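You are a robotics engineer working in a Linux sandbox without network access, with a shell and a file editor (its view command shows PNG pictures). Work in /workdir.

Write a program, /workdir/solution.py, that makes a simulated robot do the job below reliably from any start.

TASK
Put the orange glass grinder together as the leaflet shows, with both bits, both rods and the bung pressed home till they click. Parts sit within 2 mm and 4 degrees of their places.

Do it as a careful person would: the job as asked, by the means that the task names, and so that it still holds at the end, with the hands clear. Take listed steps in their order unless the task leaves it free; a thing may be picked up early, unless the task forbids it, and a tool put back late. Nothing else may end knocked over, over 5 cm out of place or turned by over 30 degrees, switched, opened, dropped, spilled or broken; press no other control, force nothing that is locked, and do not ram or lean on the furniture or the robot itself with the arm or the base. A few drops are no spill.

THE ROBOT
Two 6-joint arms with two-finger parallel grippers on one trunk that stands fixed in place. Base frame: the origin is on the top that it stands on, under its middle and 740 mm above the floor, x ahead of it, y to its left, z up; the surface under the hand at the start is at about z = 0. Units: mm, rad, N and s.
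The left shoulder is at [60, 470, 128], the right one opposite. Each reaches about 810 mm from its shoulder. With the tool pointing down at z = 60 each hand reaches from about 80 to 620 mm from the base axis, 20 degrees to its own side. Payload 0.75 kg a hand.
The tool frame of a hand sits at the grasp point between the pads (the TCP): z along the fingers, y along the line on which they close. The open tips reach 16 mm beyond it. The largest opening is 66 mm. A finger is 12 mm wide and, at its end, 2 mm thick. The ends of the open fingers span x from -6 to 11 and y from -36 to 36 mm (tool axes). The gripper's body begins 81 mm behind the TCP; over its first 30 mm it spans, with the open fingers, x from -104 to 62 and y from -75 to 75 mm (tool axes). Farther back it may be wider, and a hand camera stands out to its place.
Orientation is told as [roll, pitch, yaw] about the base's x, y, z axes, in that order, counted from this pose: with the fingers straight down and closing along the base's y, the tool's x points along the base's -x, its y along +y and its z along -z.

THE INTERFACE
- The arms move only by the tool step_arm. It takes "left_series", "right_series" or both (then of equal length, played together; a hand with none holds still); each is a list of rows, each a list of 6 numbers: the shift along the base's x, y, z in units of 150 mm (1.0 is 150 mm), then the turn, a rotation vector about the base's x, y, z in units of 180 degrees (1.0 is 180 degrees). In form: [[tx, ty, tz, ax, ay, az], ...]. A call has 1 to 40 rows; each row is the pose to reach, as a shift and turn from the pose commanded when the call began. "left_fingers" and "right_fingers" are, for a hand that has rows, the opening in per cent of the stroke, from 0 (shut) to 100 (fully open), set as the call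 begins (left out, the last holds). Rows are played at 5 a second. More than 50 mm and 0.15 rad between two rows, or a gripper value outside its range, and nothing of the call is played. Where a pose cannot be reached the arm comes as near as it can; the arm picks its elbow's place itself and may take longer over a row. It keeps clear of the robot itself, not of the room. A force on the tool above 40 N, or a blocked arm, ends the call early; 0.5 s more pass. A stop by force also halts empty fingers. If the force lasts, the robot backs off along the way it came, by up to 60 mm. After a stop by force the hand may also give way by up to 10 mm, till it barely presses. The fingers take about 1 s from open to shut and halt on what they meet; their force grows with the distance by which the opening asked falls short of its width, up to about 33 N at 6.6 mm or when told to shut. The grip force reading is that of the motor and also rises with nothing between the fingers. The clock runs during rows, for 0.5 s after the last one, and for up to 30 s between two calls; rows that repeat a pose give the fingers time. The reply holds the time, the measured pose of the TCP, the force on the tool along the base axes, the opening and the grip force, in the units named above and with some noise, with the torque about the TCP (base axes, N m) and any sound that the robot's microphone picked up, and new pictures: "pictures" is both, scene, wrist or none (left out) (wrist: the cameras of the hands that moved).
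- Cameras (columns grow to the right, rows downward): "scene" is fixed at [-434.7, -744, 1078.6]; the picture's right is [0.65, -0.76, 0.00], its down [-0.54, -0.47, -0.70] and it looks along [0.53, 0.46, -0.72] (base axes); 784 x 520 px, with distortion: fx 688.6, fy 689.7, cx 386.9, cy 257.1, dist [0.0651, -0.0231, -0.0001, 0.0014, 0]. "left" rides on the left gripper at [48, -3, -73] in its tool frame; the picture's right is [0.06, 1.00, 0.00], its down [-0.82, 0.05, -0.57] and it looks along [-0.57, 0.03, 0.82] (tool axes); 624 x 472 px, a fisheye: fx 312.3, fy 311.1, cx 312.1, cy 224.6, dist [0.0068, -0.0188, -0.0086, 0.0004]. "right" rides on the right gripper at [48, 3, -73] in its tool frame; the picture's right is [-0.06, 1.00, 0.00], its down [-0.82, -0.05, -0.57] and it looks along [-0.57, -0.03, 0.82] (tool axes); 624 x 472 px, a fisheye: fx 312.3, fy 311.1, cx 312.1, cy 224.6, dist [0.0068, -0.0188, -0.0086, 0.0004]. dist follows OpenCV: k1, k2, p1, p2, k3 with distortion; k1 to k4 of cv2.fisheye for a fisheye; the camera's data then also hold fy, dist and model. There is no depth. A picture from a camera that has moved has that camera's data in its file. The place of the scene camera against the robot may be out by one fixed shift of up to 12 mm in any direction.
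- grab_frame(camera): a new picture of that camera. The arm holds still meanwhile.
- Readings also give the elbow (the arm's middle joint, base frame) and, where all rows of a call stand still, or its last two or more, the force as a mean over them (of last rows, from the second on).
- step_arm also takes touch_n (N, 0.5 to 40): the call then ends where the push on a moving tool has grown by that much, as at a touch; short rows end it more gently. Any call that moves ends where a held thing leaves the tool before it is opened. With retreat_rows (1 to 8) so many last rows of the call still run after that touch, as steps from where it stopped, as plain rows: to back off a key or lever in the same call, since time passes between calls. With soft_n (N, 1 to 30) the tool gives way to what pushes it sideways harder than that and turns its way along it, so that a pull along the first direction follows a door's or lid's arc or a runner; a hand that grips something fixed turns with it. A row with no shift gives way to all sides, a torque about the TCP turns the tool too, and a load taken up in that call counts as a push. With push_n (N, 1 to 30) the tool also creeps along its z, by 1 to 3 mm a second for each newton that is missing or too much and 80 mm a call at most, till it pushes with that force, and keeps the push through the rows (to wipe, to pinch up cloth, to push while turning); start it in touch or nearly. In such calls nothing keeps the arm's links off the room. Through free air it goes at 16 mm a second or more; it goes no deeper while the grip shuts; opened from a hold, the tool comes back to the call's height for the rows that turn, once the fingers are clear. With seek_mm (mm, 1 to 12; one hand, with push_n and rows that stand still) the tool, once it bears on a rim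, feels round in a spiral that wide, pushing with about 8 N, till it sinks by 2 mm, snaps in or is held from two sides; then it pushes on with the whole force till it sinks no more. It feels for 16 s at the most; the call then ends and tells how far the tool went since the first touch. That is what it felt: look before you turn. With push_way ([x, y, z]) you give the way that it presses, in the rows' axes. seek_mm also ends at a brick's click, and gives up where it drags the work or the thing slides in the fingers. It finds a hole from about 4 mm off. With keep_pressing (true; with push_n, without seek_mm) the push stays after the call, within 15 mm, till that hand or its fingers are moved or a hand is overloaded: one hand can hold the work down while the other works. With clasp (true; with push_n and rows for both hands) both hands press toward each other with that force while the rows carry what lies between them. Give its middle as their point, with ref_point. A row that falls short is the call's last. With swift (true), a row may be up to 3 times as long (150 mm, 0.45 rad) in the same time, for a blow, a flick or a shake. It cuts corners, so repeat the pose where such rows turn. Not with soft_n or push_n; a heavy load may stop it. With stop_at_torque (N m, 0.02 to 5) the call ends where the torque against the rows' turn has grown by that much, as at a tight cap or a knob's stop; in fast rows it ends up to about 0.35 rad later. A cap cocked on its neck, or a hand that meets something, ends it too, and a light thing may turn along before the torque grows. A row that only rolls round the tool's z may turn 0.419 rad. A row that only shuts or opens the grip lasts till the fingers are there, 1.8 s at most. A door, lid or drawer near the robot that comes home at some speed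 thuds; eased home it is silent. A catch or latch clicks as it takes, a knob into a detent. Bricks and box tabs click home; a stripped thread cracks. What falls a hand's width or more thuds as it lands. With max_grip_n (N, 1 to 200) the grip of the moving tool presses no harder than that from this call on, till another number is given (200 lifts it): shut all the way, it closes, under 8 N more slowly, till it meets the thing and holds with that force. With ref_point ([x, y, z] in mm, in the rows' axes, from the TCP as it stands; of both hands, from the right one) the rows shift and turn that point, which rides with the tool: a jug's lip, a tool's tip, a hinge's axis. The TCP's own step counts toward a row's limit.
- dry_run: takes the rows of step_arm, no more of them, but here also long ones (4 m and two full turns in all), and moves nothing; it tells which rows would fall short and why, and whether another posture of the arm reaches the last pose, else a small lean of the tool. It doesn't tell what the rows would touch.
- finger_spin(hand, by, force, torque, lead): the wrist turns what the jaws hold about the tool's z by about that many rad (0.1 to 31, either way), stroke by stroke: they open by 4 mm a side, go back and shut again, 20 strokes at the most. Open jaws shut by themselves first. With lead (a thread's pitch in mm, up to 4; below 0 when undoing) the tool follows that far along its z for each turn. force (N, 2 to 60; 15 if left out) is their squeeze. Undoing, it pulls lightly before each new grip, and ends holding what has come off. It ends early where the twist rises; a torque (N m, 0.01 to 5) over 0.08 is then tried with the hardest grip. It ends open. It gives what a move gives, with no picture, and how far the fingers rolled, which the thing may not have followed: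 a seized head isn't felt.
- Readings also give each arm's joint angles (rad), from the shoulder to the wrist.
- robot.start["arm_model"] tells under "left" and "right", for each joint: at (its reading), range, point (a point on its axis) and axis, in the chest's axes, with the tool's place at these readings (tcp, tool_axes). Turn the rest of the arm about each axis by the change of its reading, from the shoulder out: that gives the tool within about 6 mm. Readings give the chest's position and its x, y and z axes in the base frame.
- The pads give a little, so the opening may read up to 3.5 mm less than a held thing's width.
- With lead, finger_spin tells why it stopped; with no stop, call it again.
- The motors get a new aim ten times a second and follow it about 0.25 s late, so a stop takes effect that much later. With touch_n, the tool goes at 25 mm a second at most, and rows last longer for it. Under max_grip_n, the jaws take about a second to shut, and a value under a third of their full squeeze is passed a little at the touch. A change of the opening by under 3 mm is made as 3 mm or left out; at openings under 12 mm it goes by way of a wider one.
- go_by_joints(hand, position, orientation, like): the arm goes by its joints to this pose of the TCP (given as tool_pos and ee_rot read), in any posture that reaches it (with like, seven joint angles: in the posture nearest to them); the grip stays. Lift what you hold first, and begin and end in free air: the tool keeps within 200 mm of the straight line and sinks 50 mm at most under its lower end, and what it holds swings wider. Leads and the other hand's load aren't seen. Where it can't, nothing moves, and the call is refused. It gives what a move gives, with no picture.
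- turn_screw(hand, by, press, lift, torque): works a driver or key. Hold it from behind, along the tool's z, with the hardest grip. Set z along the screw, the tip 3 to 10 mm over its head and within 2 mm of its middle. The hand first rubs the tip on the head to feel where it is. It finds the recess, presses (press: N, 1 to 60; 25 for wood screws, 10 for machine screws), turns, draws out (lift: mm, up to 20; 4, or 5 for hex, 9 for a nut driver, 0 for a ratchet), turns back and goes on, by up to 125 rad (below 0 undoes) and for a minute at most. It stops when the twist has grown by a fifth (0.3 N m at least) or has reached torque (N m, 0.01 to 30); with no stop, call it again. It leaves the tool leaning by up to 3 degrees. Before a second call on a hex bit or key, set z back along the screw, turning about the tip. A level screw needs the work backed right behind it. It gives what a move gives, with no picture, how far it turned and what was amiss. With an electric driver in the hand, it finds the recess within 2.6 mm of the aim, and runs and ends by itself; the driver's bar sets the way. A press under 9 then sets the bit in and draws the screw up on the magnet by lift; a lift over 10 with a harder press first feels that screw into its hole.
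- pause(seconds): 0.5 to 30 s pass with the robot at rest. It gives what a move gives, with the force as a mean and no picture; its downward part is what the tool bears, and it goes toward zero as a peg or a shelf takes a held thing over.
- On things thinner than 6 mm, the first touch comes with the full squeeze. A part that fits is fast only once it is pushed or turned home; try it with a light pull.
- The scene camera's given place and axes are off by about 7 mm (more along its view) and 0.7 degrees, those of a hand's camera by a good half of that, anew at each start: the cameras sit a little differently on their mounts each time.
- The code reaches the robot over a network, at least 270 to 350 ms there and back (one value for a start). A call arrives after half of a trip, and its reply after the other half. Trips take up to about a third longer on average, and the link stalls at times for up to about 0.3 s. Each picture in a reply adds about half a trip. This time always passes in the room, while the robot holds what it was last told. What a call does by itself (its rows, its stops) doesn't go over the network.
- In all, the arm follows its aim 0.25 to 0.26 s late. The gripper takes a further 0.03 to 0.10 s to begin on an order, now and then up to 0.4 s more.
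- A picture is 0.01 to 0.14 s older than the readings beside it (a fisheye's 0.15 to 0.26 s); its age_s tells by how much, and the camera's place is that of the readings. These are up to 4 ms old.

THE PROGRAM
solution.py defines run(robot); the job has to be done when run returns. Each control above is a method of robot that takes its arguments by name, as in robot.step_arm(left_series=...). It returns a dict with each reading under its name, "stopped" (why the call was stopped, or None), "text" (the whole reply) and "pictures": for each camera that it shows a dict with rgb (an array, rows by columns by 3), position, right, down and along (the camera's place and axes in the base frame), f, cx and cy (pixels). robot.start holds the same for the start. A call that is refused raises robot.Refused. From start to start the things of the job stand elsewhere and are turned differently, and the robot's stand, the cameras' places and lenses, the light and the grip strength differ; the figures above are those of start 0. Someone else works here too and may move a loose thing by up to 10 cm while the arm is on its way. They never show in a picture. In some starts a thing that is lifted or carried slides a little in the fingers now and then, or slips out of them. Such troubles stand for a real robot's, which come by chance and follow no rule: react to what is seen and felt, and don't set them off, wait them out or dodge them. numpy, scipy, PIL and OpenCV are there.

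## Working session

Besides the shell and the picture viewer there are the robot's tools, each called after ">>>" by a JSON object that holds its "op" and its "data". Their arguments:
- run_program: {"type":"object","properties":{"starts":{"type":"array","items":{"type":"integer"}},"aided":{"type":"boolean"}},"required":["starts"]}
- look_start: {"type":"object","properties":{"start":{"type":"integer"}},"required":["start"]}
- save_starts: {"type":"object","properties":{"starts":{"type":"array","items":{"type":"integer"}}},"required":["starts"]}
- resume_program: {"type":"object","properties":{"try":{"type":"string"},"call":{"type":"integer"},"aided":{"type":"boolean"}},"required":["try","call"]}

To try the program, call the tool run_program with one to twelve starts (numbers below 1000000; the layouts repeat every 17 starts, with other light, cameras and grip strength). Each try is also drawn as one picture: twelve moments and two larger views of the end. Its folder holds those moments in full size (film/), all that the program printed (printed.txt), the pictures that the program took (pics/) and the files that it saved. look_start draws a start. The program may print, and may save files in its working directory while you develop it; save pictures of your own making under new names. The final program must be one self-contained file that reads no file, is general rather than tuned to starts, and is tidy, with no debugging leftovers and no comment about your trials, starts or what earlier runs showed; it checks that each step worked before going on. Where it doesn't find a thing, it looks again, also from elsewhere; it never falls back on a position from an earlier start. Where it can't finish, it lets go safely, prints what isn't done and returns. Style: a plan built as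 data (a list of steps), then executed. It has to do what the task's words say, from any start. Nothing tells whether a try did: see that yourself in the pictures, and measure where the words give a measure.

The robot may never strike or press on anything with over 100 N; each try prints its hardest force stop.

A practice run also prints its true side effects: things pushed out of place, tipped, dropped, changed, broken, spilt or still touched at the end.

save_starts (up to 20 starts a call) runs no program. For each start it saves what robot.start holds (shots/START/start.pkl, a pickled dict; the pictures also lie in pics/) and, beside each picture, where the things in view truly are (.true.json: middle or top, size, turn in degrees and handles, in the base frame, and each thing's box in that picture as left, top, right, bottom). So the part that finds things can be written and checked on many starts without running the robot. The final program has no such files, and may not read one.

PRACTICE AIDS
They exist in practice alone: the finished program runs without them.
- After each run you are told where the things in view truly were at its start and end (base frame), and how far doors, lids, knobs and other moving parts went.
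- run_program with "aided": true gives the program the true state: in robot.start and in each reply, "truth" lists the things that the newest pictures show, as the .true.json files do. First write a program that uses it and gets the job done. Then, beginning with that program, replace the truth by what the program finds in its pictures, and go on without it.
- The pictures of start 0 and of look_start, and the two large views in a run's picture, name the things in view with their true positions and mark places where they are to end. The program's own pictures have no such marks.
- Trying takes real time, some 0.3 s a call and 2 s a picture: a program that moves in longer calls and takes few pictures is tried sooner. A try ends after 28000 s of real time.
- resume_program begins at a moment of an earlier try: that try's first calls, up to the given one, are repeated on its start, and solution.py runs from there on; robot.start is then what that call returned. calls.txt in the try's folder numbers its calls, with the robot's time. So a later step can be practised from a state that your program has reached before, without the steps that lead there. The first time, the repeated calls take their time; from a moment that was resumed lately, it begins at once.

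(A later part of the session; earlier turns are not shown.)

```bash
cd /workdir/dev; cat p50_belief.py p75_grips.py; cat p15_parts.py
```

```text
# ------------------------------------------------------------------ where things are

class Belief:
    """A tree of frames with one joint covariance (a Kalman filter): arms, cameras and things.

    An arm's true tool is its foot, then its joints with their fixed errors, then a small bend
    that changes with posture.
    """

    BEND, PLAY = spread(0.8, 0.8, 0.8, 0.2, 0.2, 0.2), spread(0.55, 0.55, 0.15, 0.1, 0.1, 0.5)
    JOINT_ERRORS = np.diag(np.square(np.array([1.2, 0.7, 0.7, 3, 1.8, 2]) * DEG))

    def __init__(self, arms):
        self.pose, self.parent, self.slot, self.P = {}, {}, {}, np.zeros((0, 0))
        self.errors, self.joints, self.seated, self.scores = {}, {}, {}, {}
        for arm in arms:
            self.errors[arm.name + " joints"], self.joints[arm.name + " joints"] = np.zeros(6), arm.joints
            self.place(arm.name + " foot", arm.shoulder, None, spread(2, 2, 2, 0.4, 0.4, 0.4))
            self.place(arm.name + " joints", np.eye(4), arm.name + " foot", self.JOINT_ERRORS)
            self.place(arm.name, np.eye(4), arm.name + " joints", self.BEND)

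    def place(self, name, pose, parent, covariance):
        """Puts a frame at a pose on its parent and forgets what was known of it."""
        if name not in self.slot:
            self.slot[name] = slice(len(self.P), len(self.P) + 6)
            self.P = np.pad(self.P, (0, 6))
        s = self.slot[name]
        self.pose[name], self.parent[name] = pose, parent
        self.P[s], self.P[:, s] = 0, 0
        self.P[s, s] = covariance

    def seat(self, name, pose, parent):
        self.seated[name] = pose, parent
        self.shake()

    def shake(self):
        """Seated parts may have shifted, but only within the play of their seats."""
        for name, seat in self.seated.items():
            self.place(name, *seat, self.PLAY)

    def things(self):
        return [name for name in KINDS if name in self.pose]

    def riders(self, name):
        """The things that stand on this one, or on those."""
        direct = [rider for rider in self.things() if self.parent[rider] == name]
        return direct + [rider for under in direct for rider in self.riders(under)]

    def tops(self, points, but):
        """The heights of whatever lies under these points."""
        eye = np.r_[np.mean(points, 0)[:2], 1e4]
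        rays = unit(points - eye)
        bodies = [(KINDS[name].shape, frame(-eye) @ self.where(name)) for name in self.things() if name not in but]
        depth = cast_all(bodies, rays)[0]
        return np.maximum(eye[2] + depth * rays[:, 2], 0)

    def loosen(self, name, covariance, axes=None):
        """Allows for an unseen move; the covariance is in the axes of that pose in the frame."""
        A = np.eye(6) if axes is None else riding(inverse(axes))
        self.P[self.slot[name], self.slot[name]] += A @ covariance @ A.T

    def track(self, arm):
        """Takes over the arm's joint readings."""
        key, s = arm.name + " joints", self.slot[arm.name]
        keep = np.exp(-np.linalg.norm(arm.joints - self.joints[key]) / 1.5)
        self.joints[key] = arm.joints
        self.pose[arm.name] = nudge(np.eye(4), keep * offset(np.eye(4), self.pose[arm.name]))
        self.P[s] *= keep
        self.P[:, s] *= keep
        self.P[s, s] += (1.01 - keep ** 2) * self.BEND

    def chain(self, name):
        if name is None:
            return np.eye(4), np.zeros((6, len(self.P)))
        T, J = self.chain(self.parent[name])
        step, own = self.pose[name], np.eye(6)
        if name in self.errors:
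            q = self.joints[name] + self.errors[name]
            step, own = forward(q), jacobian(q)
        J = riding(step) @ J
        J[:, self.slot[name]] += own
        return T @ step, J

    def relation(self, name, seen_from):
        (A, JA), (B, JB) = self.chain(seen_from), self.chain(name)
        T = inverse(A) @ B
        return T, JB - riding(T) @ JA

    def where(self, name, seen_from=None):
        return self.relation(name, seen_from)[0]

    def doubt(self, name, seen_from=None):
        H = self.relation(name, seen_from)[1]
        return H @ self.P @ H.T

    def hang(self, name, parent):
        """From now on the frame rides on another parent."""
        T, H = self.relation(name, parent)
        F = np.eye(len(self.P))
        F[self.slot[name]] = H
        self.pose[name], self.parent[name], self.scores[name], self.P = T, parent, 0, F @ self.P @ F.T

    def observe(self, name, seen_from, pose, info, pull=np.zeros(6), blur=np.zeros((6, 6))):
        """Takes in a measured pose with its normal equations; blur is an error that they leave out."""
        done = np.zeros(len(self.P))
        for _ in range(2):
            T, H = self.relation(name, seen_from)
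            gain = self.P @ H.T @ np.linalg.inv(np.eye(6) + info @ (H @ self.P @ H.T + blur))
            change = gain @ (info @ (offset(T, pose) + H @ done) + pull) - done
            done += change
            for key, s in self.slot.items():
                if key in self.errors:
                    self.errors[key] = self.errors[key] + change[s]
                else:
                    self.pose[key] = nudge(self.pose[key], change[s])
        self.P -= gain @ info @ H @ self.P
        self.P = (self.P + self.P.T) / 2

    def surprise(self, name, seen_from, pose, info, pull, blur):
        """Chi-square of such a measurement against what is believed."""
        T, H = self.relation(name, seen_from)
        noise = np.linalg.inv(info + np.linalg.inv(spread(50, 50, 50, 60, 60, 60)))
        miss = offset(T, pose) + noise @ pull
        return float(miss @ np.linalg.solve(H @ self.P @ H.T + blur + noise, miss))

    def joints_for(self, hand, tools):
        """The joint readings that put the true tool at these poses."""
        unbent = inverse(self.pose[hand + " foot"]) @ tools @ inverse(self.pose[hand])
        return backward(unbent) - self.errors[hand + " joints"]

    def links_at(self, hand, q):
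        """The true elbow, wrist and tool for joint readings."""
        foot = self.pose[hand + " foot"]
        elbow, wrist, T = links(q + self.errors[hand + " joints"])
        return apply(foot, elbow), apply(foot, wrist), foot @ T @ self.pose[hand]


# ------------------------------------------------------------------ choosing how to take hold

class Grips:
    """Ways to hold a thing across one width, as tool poses in its axes: one row for each way, one column
    for each turn of the thing that leaves it looking the same. Endwise, the fingers close along its axis."""

    TILTS = [*np.arange(-60, 61, 7.5), -75, 75, -90, 90, -135, 135]

    def __init__(self, name, width, spots, headings, best_tilt=0, force=200, endwise=False):
        self.name, self.width, self.force, self.endwise = name, width, force, endwise
        self.opening, self.narrowest = min(width + 15, 66), max(width - 5, 0.4 * width)
        ways = list(itertools.product(spots, headings, [0] if endwise and not KINDS[name].repeats else self.TILTS))
        self.tools = np.array([KINDS[name].turns @ frame(spot[:3], turn(EX * endwise * 90 * DEG) @ turn(EZ * heading * DEG)
                                                         @ turn(EY * tilt * DEG) @ DOWN) @ inverse(PAD)
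                               for spot, heading, tilt in ways])
        self.cost = np.array([spot[3] + 0.8 * ((tilt - best_tilt) / 45) ** 2 + 0.02 * bool(best_tilt) * max(0, tilt + 8)
                              for spot, _, tilt in ways])


# Spots are x, y, z and how much worse they hold than the best one. A tilt below zero shows the camera a thing's side.
# A thing's first grips are the usual ones; the others are for where it may have fallen.
GRIPS = [
    Grips("pan", 2.75, [(0, 66.5, 14, 0), (0, -66.5, 14, 0)], (0, 180)),
    Grips("grid", 3.2, [(61.2, 0, 14, 0), (-61.2, 0, 14, 0)], (90, 270)),
    Grips("bung", 22, [(0, 0, 14.5, 0), (0, 0, 16.5, 0.3), (0, 0, 10, 2)], (0,), -10, force=18),
    Grips("bung", 19, [(0, 0, 9.5, 3)], (0, 180), force=18, endwise=True),
    Grips("sponge", 26, [(0, 0, 36, 0)], (90,), force=10),
    Grips("sponge", 13, [(0, 0, 36, 3)], (0,), force=10),
    Grips("sponge", 46, [(0, 0, 23, 3)], (0, 180), force=10, endwise=True),
    Grips("large bit", 19, [(0, 0, 13, 0), (0, 0, 16, 0.1)], (0,), -10),
    Grips("large bit", 22, [(0, 0, 11, 3)], (0, 180), endwise=True),
    Grips("small bit", 14, [(0, 0, 7.5, 0), (0, 0, 9.5, 0.2)], (0,), -10),
    Grips("small bit", 29, [(0, 0, 14.3, 3)], (0, 180), endwise=True),
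    *[Grips(rod, 10, [(0, 0, 33, 0), (0, 0, 48, 0.3), (0, 0, 64, 0.6)], (0,), -20) for rod in ("first rod", "second rod")],
    Grips("shield", 5, [(0, 0, 93, 0), (25, 0, 93, 0.3), (-25, 0, 93, 0.3)], (0,)),
    Grips("shield", 36, [(62, 0, 18, 3), (-62, 0, 18, 3)], (0, 180), endwise=True),
]


def grip_costs(rig, hand, grips, pose, tools, rise, other=PARKED):
    """For each of these ways to hold the thing at that pose and to rise from there: its cost and its best turn."""
    b, name, tools = rig.belief, grips.name, pose @ tools
    low, high = b.joints_for(hand, tools), b.joints_for(hand, raised(tools, rise))
    cost = np.maximum(strain(low), strain(high)) + np.where(np.abs(high - low).max(-1) < 1.0, 0, np.inf)
    for q in rig.shunned[hand]:
        cost += 0.1 + 0.4 * np.exp(-4 * np.sum((low - q) ** 2, -1))
    able = np.isfinite(cost) & (tools[..., 2, 2] < -0.4)
    cost[~able] = np.inf
    if able.any():
        spheres, room = hand_spheres(grips.opening), rig.room(hand, [name], [(KINDS[name].shape, pose)], other)
        stages = [low[able] + share * (high - low)[able] for share in (0, 0.15, 0.5)]
        tips = spheres[:, 2] > -10
        near, far = (np.min([room.clearance(q, spheres[part]) for q in stages], 0) for part in (tips, ~tips))
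        others = rig.room(hand, [name], other=other)
        near = np.minimum(near, others.clearance(low[able], pad_edges(grips.width)))
        sight = np.linspace(b.pose[hand + " camera"][:, 3], PAD[:, 3], 16)[:-3] @ tools[able][:, :3].transpose(0, 2, 1)
        cost[able] += np.clip(0.25 * (6 - others.gaps(sight, 0).min(1)), 0, 1.5)
        least = np.minimum(near, far)
        cost[able] += 0.1 * np.maximum(0, 3.5 - near) ** 2 + 0.04 * np.maximum(0, 5 - far) ** 2
        cost[able] += np.where(least > -3, 3 * np.maximum(0, 0.5 - least), np.inf)
    return cost.min(1), cost.argmin(1)


# A hand holds a thing with one of some grips and takes it to a stopover on the table or, if there is none, to its seat;
# there it has that spin about its own axis.
Carry = collections.namedtuple("Carry", "cost hand grips grip spin stopover", defaults=[np.inf] + [None] * 5)


def cheapest(carries):
    return min(carries, key=lambda carry: carry.cost, default=Carry())


def holds(rig, name, pose, rise, favoured=None):
    """The ways to take the thing at that pose, as (hand, grips, tools, costs, best turns); with none, as it is held."""
    if pose is None:
        hand = rig.holder(name)
        return [(hand, rig.grips[hand], (KINDS[name].turns @ rig.belief.where(hand, name))[None], 0, [0])]
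    found = []
    for hand, grips in itertools.product(HANDS, [grips for grips in GRIPS if grips.name == name]):
        costs, turns = grip_costs(rig, hand, grips, pose, grips.tools, rise)
        costs = costs + grips.cost - 0.3 * (hand == favoured)
        able = np.isfinite(costs)
        if able.any():
            found.append((hand, grips, grips.tools[able], costs[able], turns[able]))
    return found


def best_carry(rig, starts, goal, rise):
    """The best carry from one of these holds to a pose."""
    best = Carry()
    for hand, grips, tools, costs, first in starts:
        if np.min(costs) < best.cost:
            more, last = grip_costs(rig, hand, grips, goal, tools, rise)
            way = np.argmin(costs + more)
            grip = tools[way, first[way]]
            best = cheapest([best, Carry((costs + more)[way], hand, grips, grip, tools[way, last[way]] @ inverse(grip))])
    return best


def stopovers(rig, name):
    """Poses in which the thing could be set down on free spots of the table, upright or on its side."""
    kind, chosen = KINDS[name], []
    spots = np.array(list(itertools.product(range(80, 461, 20), range(-400, 401, 20), [10.0])))
    free = np.min([shape.distance(apply(back, spots)) for shape, back, *_ in rig.room("left", [name]).things], 0)
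    free -= np.linalg.norm(kind.size[:2]) / 2
    for i in np.argsort(np.hypot(spots[:, 0] - 200, spots[:, 1]) - 3 * np.minimum(free, 70)):
        if free[i] > 20 and len(chosen) < 5 and all(np.linalg.norm(spots[i] - spot) > 110 for spot in chosen):
            chosen.append(spots[i])
    rests = kind.rests[:1]
    if rig.holder(name) or rig.belief.where(name)[2, 2] < 0.3:
        rests += [rest for rest in kind.rests if abs(rest[2, 2]) < 0.1][:1]
    for rest, spot in itertools.product(rests, chosen):
        upright_yaws = np.arange(0, 360 / kind.repeats, 30) if kind.repeats else [0]
        for yaw in np.arange(0, 360, 45) if rest[2, 2] < 0.9 else upright_yaws:
            yield frame(spot * (1, 1, 0), turn(EZ * yaw * DEG)) @ rest


def plan_carry(rig, name, seat, rise, favoured=None):
    """How to get the thing to its seat: with one grip if that goes well, or else by way of the table.
    With no seat, it is to be set down. The cost is infinite where there is no way."""
    held = rig.holder(name) is not None
    starts = holds(rig, name, None if held else rig.belief.where(name), rise, favoured)
    best = Carry() if seat is None else best_carry(rig, starts, seat, rise)
    for pose in stopovers(rig, name) if best.cost > (5 if held else 3.5) else ():
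        first = best_carry(rig, starts, raised(pose, 10 * held), rise)
        if first.cost + 1.5 < best.cost:
            if seat is None:
                onward = 3 * (1 - pose[2, 2])
            else:
                onward = min(20, best_carry(rig, holds(rig, name, pose, rise), seat, rise).cost)
            best = cheapest([best, first._replace(cost=first.cost + 1.5 + onward, stopover=raised(pose, 10 * held))])
    return best


def plan_handover(rig, name, seat, rise):
    """Joint angles with which the holding hand offers the thing upright, and the other hand's carry from there."""
    giver, grips = rig.holder(name), next(grips for grips in GRIPS if grips.name == name)
    taker, plans = HANDS[giver == "left"], []
    places = itertools.product((160, 240, 320), (-160, -80, 0, 80, 160), (130, 200))
    poses = np.array([frame(place, turn(EZ * yaw * DEG)) for place in places for yaw in range(0, 360, 20)])
    q = rig.belief.joints_for(giver, poses @ rig.belief.where(giver, name))
    costs = strain(q) + np.where(rig.room(giver).clearance(q, rig.spheres(giver)) > 30, 0, np.inf)
    onward = grips.cost + np.minimum(5, grip_costs(rig, taker, grips, seat, grips.tools, rise)[0])
    for i in np.argsort(costs)[:60]:
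        more, turns = grip_costs(rig, taker, grips, poses[i], grips.tools, rise, q[i])
        way = np.argmin(more + onward)
        plans.append((q[i], Carry(costs[i] + (more + onward)[way], taker, grips, grips.tools[way, turns[way]])))
    return min(plans, key=lambda plan: plan[1].cost)


# ------------------------------------------------------------------ the things of the job

TOP, STAND_TOP = 72.0, 18.0  # heights of the motor base's top and of the stand
LEDGE, PLATE = 19.0, 6.6  # height of the pan's ledges, thickness of the grid
SHAFT, SOCKET_X, SOCKET_Y = (0, 5), 60, 78


def base_shape():
    s = Shape(4.0)
    s.box((-84.7, 84.7), (-94.8, 94.8), (5, TOP), "orange", foot=0.3)
    for k in (1, -1):
        s.box((k * 69, k * 75.8), (-30, 0), (TOP, TOP + 5.9), "orange", foot=0.5)
        s.box((-15, 15), (k * 69 - 15, k * 75.8 - 15), (TOP, TOP + 5.9), "orange", foot=0.5)
        s.hole(k * SOCKET_X, SOCKET_Y, 5.65, TOP)
    s.post(*SHAFT, 5.95, (TOP, TOP + 21.5), "steel", foot=0.5)
    s.post(*SHAFT, 4, (TOP, TOP + 52.5), "steel", trust=0.3, side=1)
    return s


def pan_shape():
    s = Shape(3.0)
    s.box((-67.9, 67.9), (-67.9, 67.9), (0, 3.6), "black", trust=0, foot=0.3)
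    for k in (1, -1):
        s.box((k * 65.15, k * 67.9), (-67.9, 67.9), (0, 25.3), "black")
        s.box((-67.9, 67.9), (k * 65.15, k * 67.9), (0, 25.3), "black")
        s.box((k * 59.3, k * 65.15), (-65.15, 65.15), (3.6, LEDGE - 0.5), "black", foot=0.5)
        s.line((-65, k * 65.15, 3.6), (65, k * 65.15, 3.6), 0.5)
    s.post(0, 20, 9.4, (3.6, 16), "black", foot=0.5)
    s.hole(0, 20, 7.1, 16)
    return s


def grid_shape():
    s = Shape(3.0)
    s.box((-64.2, 64.2), (-64.2, 9.4), (0, PLATE), "white", foot=0.3)
    s.box((-64.2, 64.2), (44.6, 64.2), (0, PLATE), "white", foot=0.3)
    for k in (1, -1):
        s.box((k * 10.6, k * 64.2), (9.4, 30.4), (0, PLATE), "white", foot=0.3)
        s.box((k * 13.6, k * 64.2), (30.4, 44.6), (0, PLATE), "white", foot=0.3)
        s.box((k * 59.6, k * 62.8), (-44.8, 44.8), (PLATE, 22.5), "white")
    s.hole(36, -40, 5.95, PLATE)
    s.period = 9
    for i, j in itertools.product(range(-6, 7), repeat=2):
        if not (abs(i) <= 1 <= j <= 5 or abs(i) == 2 and 3 <= j <= 5 or 3 <= i <= 5 and -5 <= j <= -4):
            s.spot(s.period * i, s.period * j, PLATE + 0.18, 2.95, 0.5)
    return s


def sponge_shape():
    s = Shape(1.5)
    s.box((-12, 12), (-5.2, 5.2), (0, 46), "yellow", trust=0.5, foot=0.5)
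    s.box((-13, 13), (-6.5, 6.5), (1.5, 44.5), "yellow", foot=1)
    return s


def bung_shape():
    s = Shape(1.5)
    s.post(0, 0, 4.1, (0, 2.3), "red", trust=0, foot=0.3)
    s.post(0, 0, 5.4, (2.3, 7), "red", foot=1, side=0.5)
    s.post(0, 0, 11, (7, 17.4), "red", foot=1)
    s.post(0, 0, 9.7, (17.4, 19), "red", trust=0.5, side=0)
    return s


def large_bit_shape():
    s = Shape(1.5)
    s.post(0, 0, 9.45, (0, 2), "olive", trust=0.3, foot=1, side=1)
    s.post(0, 0, 9.45, (2, 16.8), "grit")
    s.post(0, 0, 9.45, (16.8, 22), "olive")
    s.post(0, 0, 4.3, (-0.01, 22.01), "hole", foot=1, side=0)
    return s


def small_bit_shape():
    s = Shape(1.5)
    s.post(0, 0, 7.05, (0, 14), "olive", foot=1)
    s.post(0, 0, 4.3, (-0.01, 1), "hole", trust=0, foot=1)
    s.post(0, 0, 2.9, (15.9, 28.6), "grit", foot=0.5)
    return s


def rod_shape():
    s = Shape(1.5)
    s.post(0, 0, 5, (1.5, 14), "steel", trust=0, foot=0.3, side=1)
    s.post(0, 0, 3.5, (0, 1.5), "steel", trust=0, foot=0.3)
    s.post(0, 0, 7.95, (14, 24), "black", foot=1)
    s.post(0, 0, 4.97, (24, 71.5), "steel", trust=0, foot=0.5, side=1)
    s.post(0, 0, 3.3, (71.5, 75), "steel", trust=0.5, side=0)
    return s


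def shield_shape():
    s = Shape(2.0)
    for k in (1, -1):
        s.post(k * SOCKET_X, 0, 8.7, (0, 36), "black", foot=1)
        s.hole(k * SOCKET_X, 0, 5.4, 36, trust=0.3)
    s.box((-51.9, 51.9), (-2.5, 2.5), (95, 102), "black", foot=1)
    s.panes.append(np.array([-52, -2, 0, 52, 2, 96]))
    return s


def stand_shape():
    s = Shape(3.0)
    s.box((-169.6, 169.6), (-29.8, 29.8), (0, STAND_TOP - 0.4), "wood", foot=0.3)
    for x in (40, 90, 140):
        s.hole(x, 0, 5.9, STAND_TOP - 0.3)
    for x in (-140, -20):
        s.post(x, 0, 4.5, (STAND_TOP, 32), "wood", trust=0.3)
    return s


def leaflet_shape():
    """The sheet and its prop, in the axes of the leaning sheet."""
    s = Shape(8.0)
    s.box((-210, 210), (-0.5, 0), (0, 297), "white", trust=0)
    s.line((-210, -0.5, 0), (210, -0.5, 0))
    for x in (-210, 210):
        s.line((x, -0.5, 0), (x, -0.5, 110))
    s.box((71.5, 132), (-0.6, -0.5), (10.5, 77.5), "orange", trust=1, foot=1)
    s.box((78, 126), (-0.7, -0.6), (14, 62), "grey", trust=0)
    s.panes.append(np.array([-210, 0, -90, 210, 170, 297]))
    return s


def fixed_shape():
    """The robot's mast and the feet of its arms."""
    s = Shape(50)
    s.post(0, 0, 60, (0, 70), "black", trust=0)
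    s.post(0, 0, 40, (0, 1000), "black", trust=0)
    for side in (1, -1):
        s.post(60, side * 470, 115, (0, 30), "black", trust=0)
        s.post(60, side * 470, 86, (0, 190), "black", trust=0)
    return s


def resting(shape, axis, angle):
    """The pose in which the shape lies on a level top when tipped by that many degrees."""
    R = turn(axis * angle * DEG)
    return frame((0, 0, -min(shape.points @ R[2])), R)


class Kind:
    """What is known of a thing: its shape, its telling colours, how often it repeats round its axis
    (0 if round), and the ways in which it can lie besides upright: axis, angle, and odds against upright."""

    def __init__(self, shape, colours, repeats, tipped=(), upright=np.eye(4), marked=None):
        self.shape, self.colours, self.repeats = shape, colours, repeats
        self.rests = [upright] + [resting(shape, axis, angle) for axis, angle, _ in tipped]
        self.odds = [1] + [odds for *_, odds in tipped]
        self.middle, self.size = np.mean(shape.bounds, 0), np.ptp(shape.bounds, axis=0)
        self.marked = self.middle if marked is None else marked  # the middle of its largest spot of colour
        angles = np.linspace(0, 2 * np.pi, repeats or 24, endpoint=False)
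        self.turns = np.array([frame(rotation=turn(EZ * angle)) for angle in angles])


YELLOWS = ["yellow", "brass", "olive"]
ROD = Kind(rod_shape(), ["steel", "black"], 0, [(EX, 93.5, 1)])
KINDS = {
    "base": Kind(base_shape(), ["orange"], 1),
    "stand": Kind(stand_shape(), ["wood"], 1),
    "pan": Kind(pan_shape(), ["black"], 1),
    "grid": Kind(grid_shape(), ["white"], 1),
    "leaflet": Kind(leaflet_shape(), ["white"], 1, upright=frame((0, 0, 10), turn(-31 * DEG * EX))),
    "shield": Kind(shield_shape(), ["black"], 2, [(EX, 94, 1)], marked=(0, 0, 98.5)),
    "sponge": Kind(sponge_shape(), YELLOWS, 2, [(EX, 90, 0.9), (EY, 90, 0.9)]),
    "large bit": Kind(large_bit_shape(), YELLOWS, 0, [(EX, 90, 0.9), (EX, 180, 0.85)]),
    "small bit": Kind(small_bit_shape(), YELLOWS, 0, [(EX, 90, 0.9)]),
    "bung": Kind(bung_shape(), ["red"], 0, [(EX, 46, 0.9), (EX, 90, 1), (EX, 180, 1.03)]),
    "first rod": ROD,
    "second rod": ROD,
}
ON_STAND = {"first rod": (90, 0, 4), "second rod": (40, 0, 4), "shield": (-80, 0, STAND_TOP)}
FIXED = fixed_shape()
```

```bash
cd /workdir/runs/042_start228; ls; grep -n "" printed.txt | sed -n 1,200p | cut -c1-170
```

```text
calls.txt
film
film.png
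log.pkl
notes.txt
pics
printed.txt
solution.py
1:[309] bung: it didn't click
2:[468] bung: it didn't go in
3:[546] bung: it didn't go in
4:[643] bung: it doesn't sit right
5:[647] bung: lost sight of it on the way down
6:[676] bung: can't get a close look at the bung
7:[1090] not done: bung
```

```bash
cd /workdir/runs/042_start228; grep -n "" notes.txt | sed -n 25,130p | cut -c1-170
```

```text
25:[239]    rim 7 [0.38 1.12 0.23]
26:[245]    circle 1.5 1 [0.3 6.2 0.1] [  5.2 -13.9   5.5]  
27:[247]    circle 2 1 [0.3 6.8 0.3] [-0.8  2.3 -2.7]  
28:[249]    circle 2.5 1 [0.3 6.8 0.4] [-0.3  1.8 -1.5]  
29:[249]    felt [0.3 6.8 0.4] [-0.3  1.8 -1.5]
30:[251]    seen [0.1 7.7 0.3] 
31:[257]    close bung [12.89  0.91  4.45  0.65]
32:[267]    rim 7 [0.4  3.01 1.04]
33:[275]    circle 1.5 1 [0.3 5.5 1.9] [ 3.5 -9.2  8.3]  
34:[277]    circle 2 1 [0.2 6.1 2.1] [ 0.2 -3.4  3.2]  
35:[279]    circle 2.5 1 [0.2 5.9 2.3] [ 1.7 -7.5  6.4]  
36:[279]    felt [0.2 5.9 2.3] [ 1.7 -7.5  6.4]
37:[281]    seen [0.2 6.1 2.2] 
38:[283]    circle 1.3 4 [0.2 5.3 2.3] [-0.2  0.4  1.1]  
39:[285]    circle 1.3 4 [0.2 4.2 2.3] [  4.8 -10.5  10.5]  
40:[287]    circle 1.3 4 [0.3 3.8 2.3] [ 2.  -7.2 13.8]  
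41:[289]    circle 1.3 4 [0.1 1.8 2.1] [-2.4  5.9 11.5]  
42:[291]    circle 1.3 4 [0.  1.8 2.5] [-1.4  4.1 19.3]  
43:[293]    circle 1.3 4 [0.1 1.7 2.2] [-0.7 -2.3 26.4]  
44:[295]    circle 1.3 4 [0.1 1.7 2.2] [-1.7  3.4 28.5]  
45:[297]    circle 1.3 0 [0.1 1.7 2.3] [ 0.2  0.8 28.6]  
46:[299]    circle 1.3 0 [0.1 1.8 2.2] [ 1.1 -2.4 28.8]  
47:[301]    circle 1.3 0 [0.2 1.8 2.2] [-2.3  7.1 26.1]  
48:[303]    circle 1.3 0 [0.1 1.8 2.5] [-1.8  3.8 27.8]  
49:[305]    circle 1.3 0 [0.1 1.8 2.4] [-0.2  1.1 29.4]  
50:[307]    circle 1.3 0 [0.1 1.7 2.4] [-0.8  1.5 27.1]  
51:[309] bung: it didn't click
52:[318]    close bung [17.81  1.55 -1.92  0.92]
53:[327] bung right -0.0 tilt -7 at [ 0.  0. 15.] w 22 False
54:[333]    close right [13.16  1.37  1.88  0.64]
55:[348]    grasp [ 0.89 -4.33  0.24]
56:[357]    close bung [17.59  0.57 -0.35  0.57]
57:[371] bung right -0.01 tilt -7 at [ 0.  0. 15.] w 22 False
58:[378]    close right [14.12  0.68 -0.22  0.15]
59:[388]    grasp [ 0.39 -1.06  0.19]
60:[398]    close bung [14.74  1.12  1.4   0.31]
61:[410]    rim 7 [0.59 0.34 0.37]
62:[418]    felt [ 0.8 -7.7  0.1] [0.3 1.5 4.8]
63:[420]    seen [ 1.3 -8.   0.3] 
64:[426]    close bung [9.51 1.86 1.42 0.24]
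65:[435]    rim 7 [0.41 0.25 0.17]
66:[444]    felt [ 0.3 -8.1  0.1] [0.5 2.7 4.1]
67:[446]    seen [ 0.2 -8.5  0.2] 
68:[452]    close bung [8.91 1.15 0.28 0.11]
69:[456]    rim 7 [0.24 3.29 0.18]
70:[465]    felt [ 0.4 -8.4  0.4] [0.4 1.2 4.1]
71:[467]    seen [ 0.5 -9.2  0.4] 
72:[468] bung: it didn't go in
73:[476]    close bung [11.92  1.31  0.82  0.25]
74:[486]    rim 7 [1.14 0.47 0.44]
75:[494]    felt [ 0.8 -7.5  0.6] [-0.2  1.8  5.1]
76:[496]    seen [ 0.6 -7.4  0.4] 
77:[502]    close bung [9.19 2.51 0.02 0.23]
78:[507]    rim 7 [0.12 3.05 0.48]
79:[516]    felt [ 0.3 -7.9  0.8] [0.2 2.7 4.9]
80:[518]    seen [ 0.6 -8.3  0.1] 
81:[524]    close bung [13.76  1.17 -1.37  0.27]
82:[534]    rim 7 [ 0.33 -0.05  0.76]
83:[543]    felt [ 0.5 -8.1  0.8] [1.3 1.  3. ]
84:[545]    seen [ 0.7 -8.6  0.6] 
85:[546] bung: it didn't go in
86:[553]    close bung [19.84  1.56  0.22  0.59]
87:[563] bung left 0.52 tilt -22 at [ 0.  0. 16.] w 22 False
88:[569]    close left [13.82  0.63 -2.05  0.36]
89:[581]    grasp [ 0.59 -4.68  0.21]
90:[592]    close bung [15.35  0.99 -0.44  0.3 ]
91:[599]    rim 7 [0.25 3.28 0.32]
92:[607]    felt [ 1.1 -8.3  0.4] [  7.2 -17.6   2.6]
93:[609]       only ['base']
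94:[609]    seen [0.1 1.1 0.1] 
95:[611]       only ['base']
96:[611]    circle 1.3 4 [ 2.3 -1.4  0.7] [-2.4  7.2 -1.7]  
97:[613]       only ['base']
98:[613]    circle 1.3 4 [0.1 0.8 0. ] [ 1.3 -3.9  6.2]  
99:[615]       only ['base']
100:[615]    circle 1.3 4 [0.8 1.  0.3] [ 0.8 -2.5  9.2]  
101:[617]       only ['base']
102:[617]    circle 1.3 4 [0.6 0.8 0.2] [-3.7  8.2  8.4]  
103:[619]       only ['base']
104:[619]    circle 1.3 4 [0.7 0.  0.5] [  4.5 -11.3  21.5]  
105:[621]       only ['base']
106:[621]    circle 1.3 4 [ 2.  -4.   0.9] [ 2.  -0.8 18.7]  
107:[623]       only ['base']
108:[623]    circle 1.3 4 [0.2 1.  0. ] [-0.8  1.9 19.7]  
109:[625]       only ['base']
110:[625]    circle 1.3 4 [0.2 0.8 0.2] [ 0.8  2.2 27.7]  
111:[627]       only ['base']
112:[627]    circle 1.3 0 [0.2 0.9 0.1] [ 0.9 -1.2 26.8]  
113:[629]       only ['base']
114:[629]    circle 1.3 0 [0.4 1.1 0.2] [  5.4 -12.7  33.7]  
115:[631]       only ['base']
116:[631]    circle 1.3 0 [0.5 1.  0.2] [ 3.6 -5.6 29.2]  
117:[633]       only ['base']
118:[633]    circle 1.3 0 [0.6 1.1 0.2] [ 1.9 -3.2 30.7]  
119:[635]       only []
120:[635]    circle 1.3 0 [0.6 1.1 0.2] [ 3.4 -5.2 31.4]  
121:[639]    after False [3.74 1.38 0.68]
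122:[641]    after False [3.78 1.39 0.7 ]
123:[643]    after False [3.78 1.36 0.69]
124:[643] bung: it doesn't sit right
125:[645] bung left 0.68 tilt -22 at [ 0.  0. 16.] w 22 False
126:[647] bung: lost sight of it on the way down
127:[676] bung: can't get a close look at the bung
128:[678]    off middle [0. 0. 0. 0. 0. 0.] 0.0
129:[680] sponge right -0.21 tilt 0 at [ 0.  0. 36.] w 26 False
130:[686]    close right [18.59  0.95  0.27  0.14]
```

```bash
cd /workdir/dev; cat t_tr.py; cat t_rel.py; cat cl.py; cat x_log.py; cat p40_arm.py
```

```text
from core import *
import sys
L=pickle.load(open(f'/workdir/runs/{sys.argv[1]}/log.pkl','rb')); a=int(sys.argv[2])
for t in L['log'][a-1][2]['truth']: print(t['name'],t['centre'],t['yaw'],t['tilt'],t.get('size'))
"""t_rel.py RUN FIRST LAST THING...: true and believed places on the base at each look"""
from core import *
import sys
L=pickle.load(open(f'/workdir/runs/{sys.argv[1]}/log.pkl','rb')); a,z=int(sys.argv[2]),int(sys.argv[3]); tr={}; V={v['call']:v for v in L['views']}
for i,(n,k,r) in enumerate(L['log'],1):
    rods=[t for t in r.get('truth') or [] if 'rod' in t['name']]
    for t in r.get('truth') or []: tr[TRUE.get(t['name'],t['name'].split()[-1])]=t
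    if a<=i<=z and i in V and V[i]['notes']:
        W=V[i]['notes'][-1]['where']; out=[]
        for m in sys.argv[4:]:
            mid=apply(W[m],KINDS[m].middle); t=min(rods,key=lambda t:np.linalg.norm(t['centre']-mid)) if 'rod' in m else tr[m]
            c=turn(-EZ*tr['base']['yaw']*DEG)@(np.array(t['centre'])-tr['base']['centre'])+(0,0,63)
            T=inverse(W['base'])@W[m]; e=apply(T,KINDS[m].middle)
            out.append(f"{m} true {c[0]:.1f},{c[1]:.1f},{c[2]:.0f}/{t['tilt']} bel {e[0]:.1f},{e[1]:.1f},{e[2]:.1f}/{angle_between(T[:3,2],EZ)/DEG:.1f} ({T[0,2]/DEG:.1f},{T[1,2]/DEG:.1f})")
        print(i,' | '.join(out),' '.join(f"{x['name'][:3]}{'' if x['ok'] else '!'}{x['score']:.2f}" for x in V[i]['notes']))
"""cl.py RUN FIRST LAST [THING]: calls with readings"""
from core import *
import sys
L=pickle.load(open(f'/workdir/runs/{sys.argv[1]}/log.pkl','rb')); a,b=int(sys.argv[2]),int(sys.argv[3])
for i,(n,k,r) in enumerate(L['log'],1):
    if a<=i<=b:
        if n=='grab_frame':
            tr={TRUE.get(t['name'],t['name']):t for t in r.get('truth',[])}
            print(i,'look',*[f"{m} {tr[m]['centre']} {tr[m]['yaw']}/{tr[m]['tilt']}" for m in sys.argv[4:] if m in tr]); continue
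        h=k.get('hand') or ('left' if 'left_series' in k else 'right'); s=np.array(k.get(h+'_series',[[0]*6]))
        print(i,n[:4],h[0],len(s),(s[-1,:3]*150).round(1),'f',k.get(h+'_fingers'),'pos',r[h+'_tool_pos'],'F',r[h+'_force'],'w',r[h+'_grip_width'],r['stopped'] or '',re.findall('heard:.*',r['text']))

import pickle, time, traceback, os
_run = run
class Recorder:
    def __init__(s, robot):
        s.robot, s.Refused, s.start, s.log = robot, robot.Refused, robot.start, []
    def pack(s, r):
        r = dict(r); r['pictures'] = {k: {**d, 'rgb': cv2.imencode('.png', d['rgb'])[1]} for k, d in (r.get('pictures') or {}).items()}
        return r
    def __getattr__(s, name):
        def call(**k):
            r = getattr(s.robot, name)(**k); s.log.append((name, k, s.pack(r))); return r
        return call
_print = print
_views = []
_learn, _view, _sight = View.learn, Rig.view, View.sight
def learn(s, name, sight, limit=60):
    ok = _learn(s, name, sight, limit)
    px = s.picture.project(apply(sight.fit.pose, sight.fit.outline.points)) if sight.fit and hasattr(sight.fit, 'each') else None
    s.notes.append(dict(name=name, ok=ok, score=sight.score, agreement=sight.agreement, share=sight.share, support=sight.support, surprise=getattr(sight, 'surprise', -1), px=px,
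        merit=None if px is None else sight.fit.each, pose=sight.fit.pose if sight.fit else None, info=sight.fit.info if sight.fit else None,
        where={n: s.belief.where(n) for n in s.belief.things() + [s.hand, s.camera]}, doubt=s.belief.doubt(name, s.hand)))
    return ok
def view(s, hand):
    v = _view(s, hand); v.notes = []; _views.append(dict(call=len(s.robot.log), hand=hand, notes=v.notes, held=s.held(hand))); return v
View.learn, Rig.view = learn, view
def run(robot):
    global print
    rec = Recorder(robot)
    notes = open('notes.txt', 'w')
    def print(*a):
        _print(f'[{len(rec.log)}]', *a, file=notes, flush=True)
        if not str(a[0]).startswith(' ') and len(a) < 5: _print(f'[{len(rec.log)}]', *a)
    try: _run(rec)
    except Exception: _print(traceback.format_exc())
    pickle.dump(dict(start=rec.pack(robot.start), log=rec.log, views=_views), open('log.pkl', 'wb'))


# ------------------------------------------------------------------ the arms

UPPER_ARM, FOREARM, HAND = np.array([59.55, 0, 300.0]), 300.0, 199.75
TOOL_AXES = np.array([[0, 0, 1], [0, 1, 0], [-1, 0, 0.0]])
LOW = np.array([-3.05, -1.81, -1.33, -3.05, 0.0, -3.05])
HIGH = np.array([3.05, 1.22, 1.53, 3.05, 2.19, 3.05])
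MM_PER_RAD = np.array([450, 500, 400, 200, 200, 100.0])
STIFFNESS = np.array([150, 200, 310, 80, 125, 40.0]) * 1000  # N mm / rad
DOWN = np.diag([-1.0, 1, -1])


def about(axis, angles):
    """Rotation matrices about the x, y or z axis (0, 1, 2) for an array of angles."""
    R = np.zeros(np.shape(angles) + (3, 3))
    i, j = (axis + 1) % 3, (axis + 2) % 3
    R[..., axis, axis] = 1
    R[..., i, i] = R[..., j, j] = np.cos(angles)
    R[..., j, i] = np.sin(angles)
    R[..., i, j] = -np.sin(angles)
    return R


def links(q):
    """Elbow, wrist and tool frame, counted from the shoulder, for one or many sets of joint angles."""
    upper = about(2, q[..., 0]) @ about(1, q[..., 1])
    lower = upper @ about(1, q[..., 2])
    hand = lower @ about(0, q[..., 3]) @ about(1, q[..., 4]) @ about(0, q[..., 5])
    elbow = upper @ UPPER_ARM
    wrist = elbow + FOREARM * lower[..., 0]
    T = np.zeros(q.shape[:-1] + (4, 4))
    T[..., :3, :3], T[..., :3, 3], T[..., 3, 3] = hand @ TOOL_AXES, wrist + HAND * hand[..., 0], 1
    return elbow, wrist, T


def forward(q):
    return links(q)[2]


def backward(T):
    """Joint angles for tool frames counted from the shoulder; out of reach, the arm is stretched."""
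    wrist = T[..., :3, 3] - HAND * T[..., :3, 2]
    far, upper = np.linalg.norm(wrist, axis=-1), np.linalg.norm(UPPER_ARM)
    rise = np.arcsin(wrist[..., 2] / far)
    at_shoulder = np.arccos(np.clip((upper ** 2 + far ** 2 - FOREARM ** 2) / (2 * upper * far), -1, 1))
    at_wrist = np.arccos(np.clip((FOREARM ** 2 + far ** 2 - upper ** 2) / (2 * FOREARM * far), -1, 1))
    waist = np.arctan2(wrist[..., 1], wrist[..., 0])
    shoulder = np.arctan2(UPPER_ARM[2], UPPER_ARM[0]) - rise - at_shoulder
    R = about(1, rise - at_wrist) @ about(2, -waist) @ T[..., :3, :3] @ TOOL_AXES.T
    return np.stack([waist, shoulder, at_wrist - rise - shoulder, np.arctan2(R[..., 1, 0], -R[..., 2, 0]),
                     np.arccos(np.clip(R[..., 0, 0], -1, 1)), np.arctan2(R[..., 0, 1], R[..., 0, 2])], -1)


def jacobian(q):
    """The nudge of the tool for a turn of each joint."""
    T = inverse(forward(q)) @ forward(q + 1e-6 * np.eye(6))
    return np.c_[T[:, :3, 3], T[:, 2, 1], T[:, 0, 2], T[:, 1, 0]].T / 1e-6


def over(waist, reach, height, lean=0):
    """Joint angles with the tool at that reach and height, leaning outward by so many degrees."""
    return backward(frame(rotation=turn(EZ * waist * DEG)) @ frame((reach, 0, height - 128), turn(-EY * lean * DEG) @ DOWN))


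def dead_band(q):
    """How far each joint sags from its aim, and by how much more the aim must lead it before it turns."""
    reach = np.hypot(*links(q)[1][:2])
    return np.array([0, 0.053 * reach, 6.5, 0, 0, 0]) * 1e-3, np.array([3, 6 + 0.032 * reach, 3, 3.5, 4.5, 3.5]) * 1e-3


class Arm:
    """One arm in its own joint angles: where they are and what they are told."""

    WORTH_TURNING_BACK = np.array([1, 5, 3, 2, 2, 2]) * 1e-3

    def __init__(self, robot, name):
        self.robot, self.name = robot, name
        self.side = 1 if name == "left" else -1
        self.shoulder = frame(np.add(robot.start["arm_model"][name]["point"][1], robot.start["chest position"]))
        self.bias, self.heard = np.zeros(6), []
        self.read(robot.start)
        self.lose_aim()

    def read(self, reply):
        self.reply = reply
        rotation = Rotation.from_euler("xyz", reply[self.name + "_ee_rot"]).as_matrix() @ DOWN
        self.joints = backward(inverse(self.shoulder) @ frame(reply[self.name + "_tool_pos"], rotation))
        self.opening = reply[self.name + "_grip_width"]
        self.force = np.array(reply[self.name + "_force"])
        self.heard += re.findall("heard:(.*)", reply.get("text", ""))

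    def lose_aim(self):
        """After the robot has moved the aim by itself, it can only be guessed."""
        self.aim, self.aim_known = self.joints - dead_band(self.joints)[0] + self.bias, False

    def regain_aim(self):
        """Sets an unknown aim outright to where the arm stands."""
        if not self.aim_known:
            self.bias = np.zeros(6)
            self.lose_aim()
            T = self.shoulder @ forward(self.aim)
            goal = dict(position=T[:3, 3].tolist(), like=list(self.reply[self.name + "_joint angles"]),
                        orientation=Rotation.from_matrix(T[:3, :3] @ DOWN).as_euler("xyz").tolist())
            with contextlib.suppress(self.robot.Refused):
                self.read(self.robot.go_by_joints(hand=self.name, **goal))
                self.aim_known = True

    def lead(self, path):
        """Aims that take the joints along the path in spite of their friction, and which way each is driven last."""
        aims, anchor, aim, driven = [], self.joints, self.aim, np.zeros(6)
        for q in path:
            sag, play = dead_band(q)
            way = np.sign(q - anchor)
            back = way * (aim - anchor + sag - self.bias) < 0
            moved = np.abs(q - anchor) > np.where(back, self.WORTH_TURNING_BACK, 0.0007)
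            aim = np.where(moved, q - sag + self.bias + way * play, aim)
            anchor, driven = np.where(moved, q, anchor), np.where(moved, way, driven)
            aims.append(aim)
        return np.array(aims), driven

    def send(self, aims, opening=None, **options):
        """Plays the aims, with rows put in where they lie too far apart; tells why it stopped early."""
        rows = [self.aim]
        for aim in aims:
            d = offset(forward(rows[-1]), forward(aim))
            n = int(max(np.linalg.norm(d[:3]) / 46, np.linalg.norm(d[3:]) / 0.14)) + 1
            rows += list(np.linspace(rows[-1], aim, n + 1)[1:])
        rows = np.array(rows[1:])
        if opening is not None:
            options[self.name + "_fingers"] = float(np.clip(opening / 0.66, 0, 100))
        while len(rows):
            start, T = forward(self.aim), forward(rows[:40])
            turns = Rotation.from_matrix(T[:, :3, :3] @ start[:3, :3].T).as_rotvec()
            n = int(np.argmax(np.r_[np.linalg.norm(turns, axis=1), 4] > 2.9))
            series = np.c_[(T[:, :3, 3] - start[:3, 3]) / 150, turns / np.pi][:n]
            try:
                self.read(self.robot.step_arm(**{self.name + "_series": series.tolist()}, **options))
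            except self.robot.Refused as refusal:
                return f"refused: {refusal}"
            self.aim, rows = rows[n - 1], rows[n:]
            astray = "out of reach" in self.reply["text"] or np.abs(self.aim - self.joints).max() > 0.16
            if self.reply["stopped"] or astray:
                self.lose_aim()
                return self.reply["stopped"] or ("the arm fell short of its way" if astray else None)
        return None

    def follow(self, path, **options):
        """Moves through free air along the path of joint angles, and learns from where the joints come to rest."""
        before = self.joints
        aims, driven = self.lead(path)
        stopped = self.send(np.vstack([aims, aims[-1], aims[-1]]), **options)
        if not stopped:
            sag, play = dead_band(self.joints)
            miss = self.aim - self.joints + sag - driven * play - self.bias
            turned = (driven != 0) & (np.abs(self.joints - before) > 0.004)
            stuck = (driven != 0) & (miss * driven > 0)
            self.bias += np.where(turned | stuck, [0.4, 0.8, 0.6, 0.4, 0.4, 0.4] * miss, 0)
        return stopped
```

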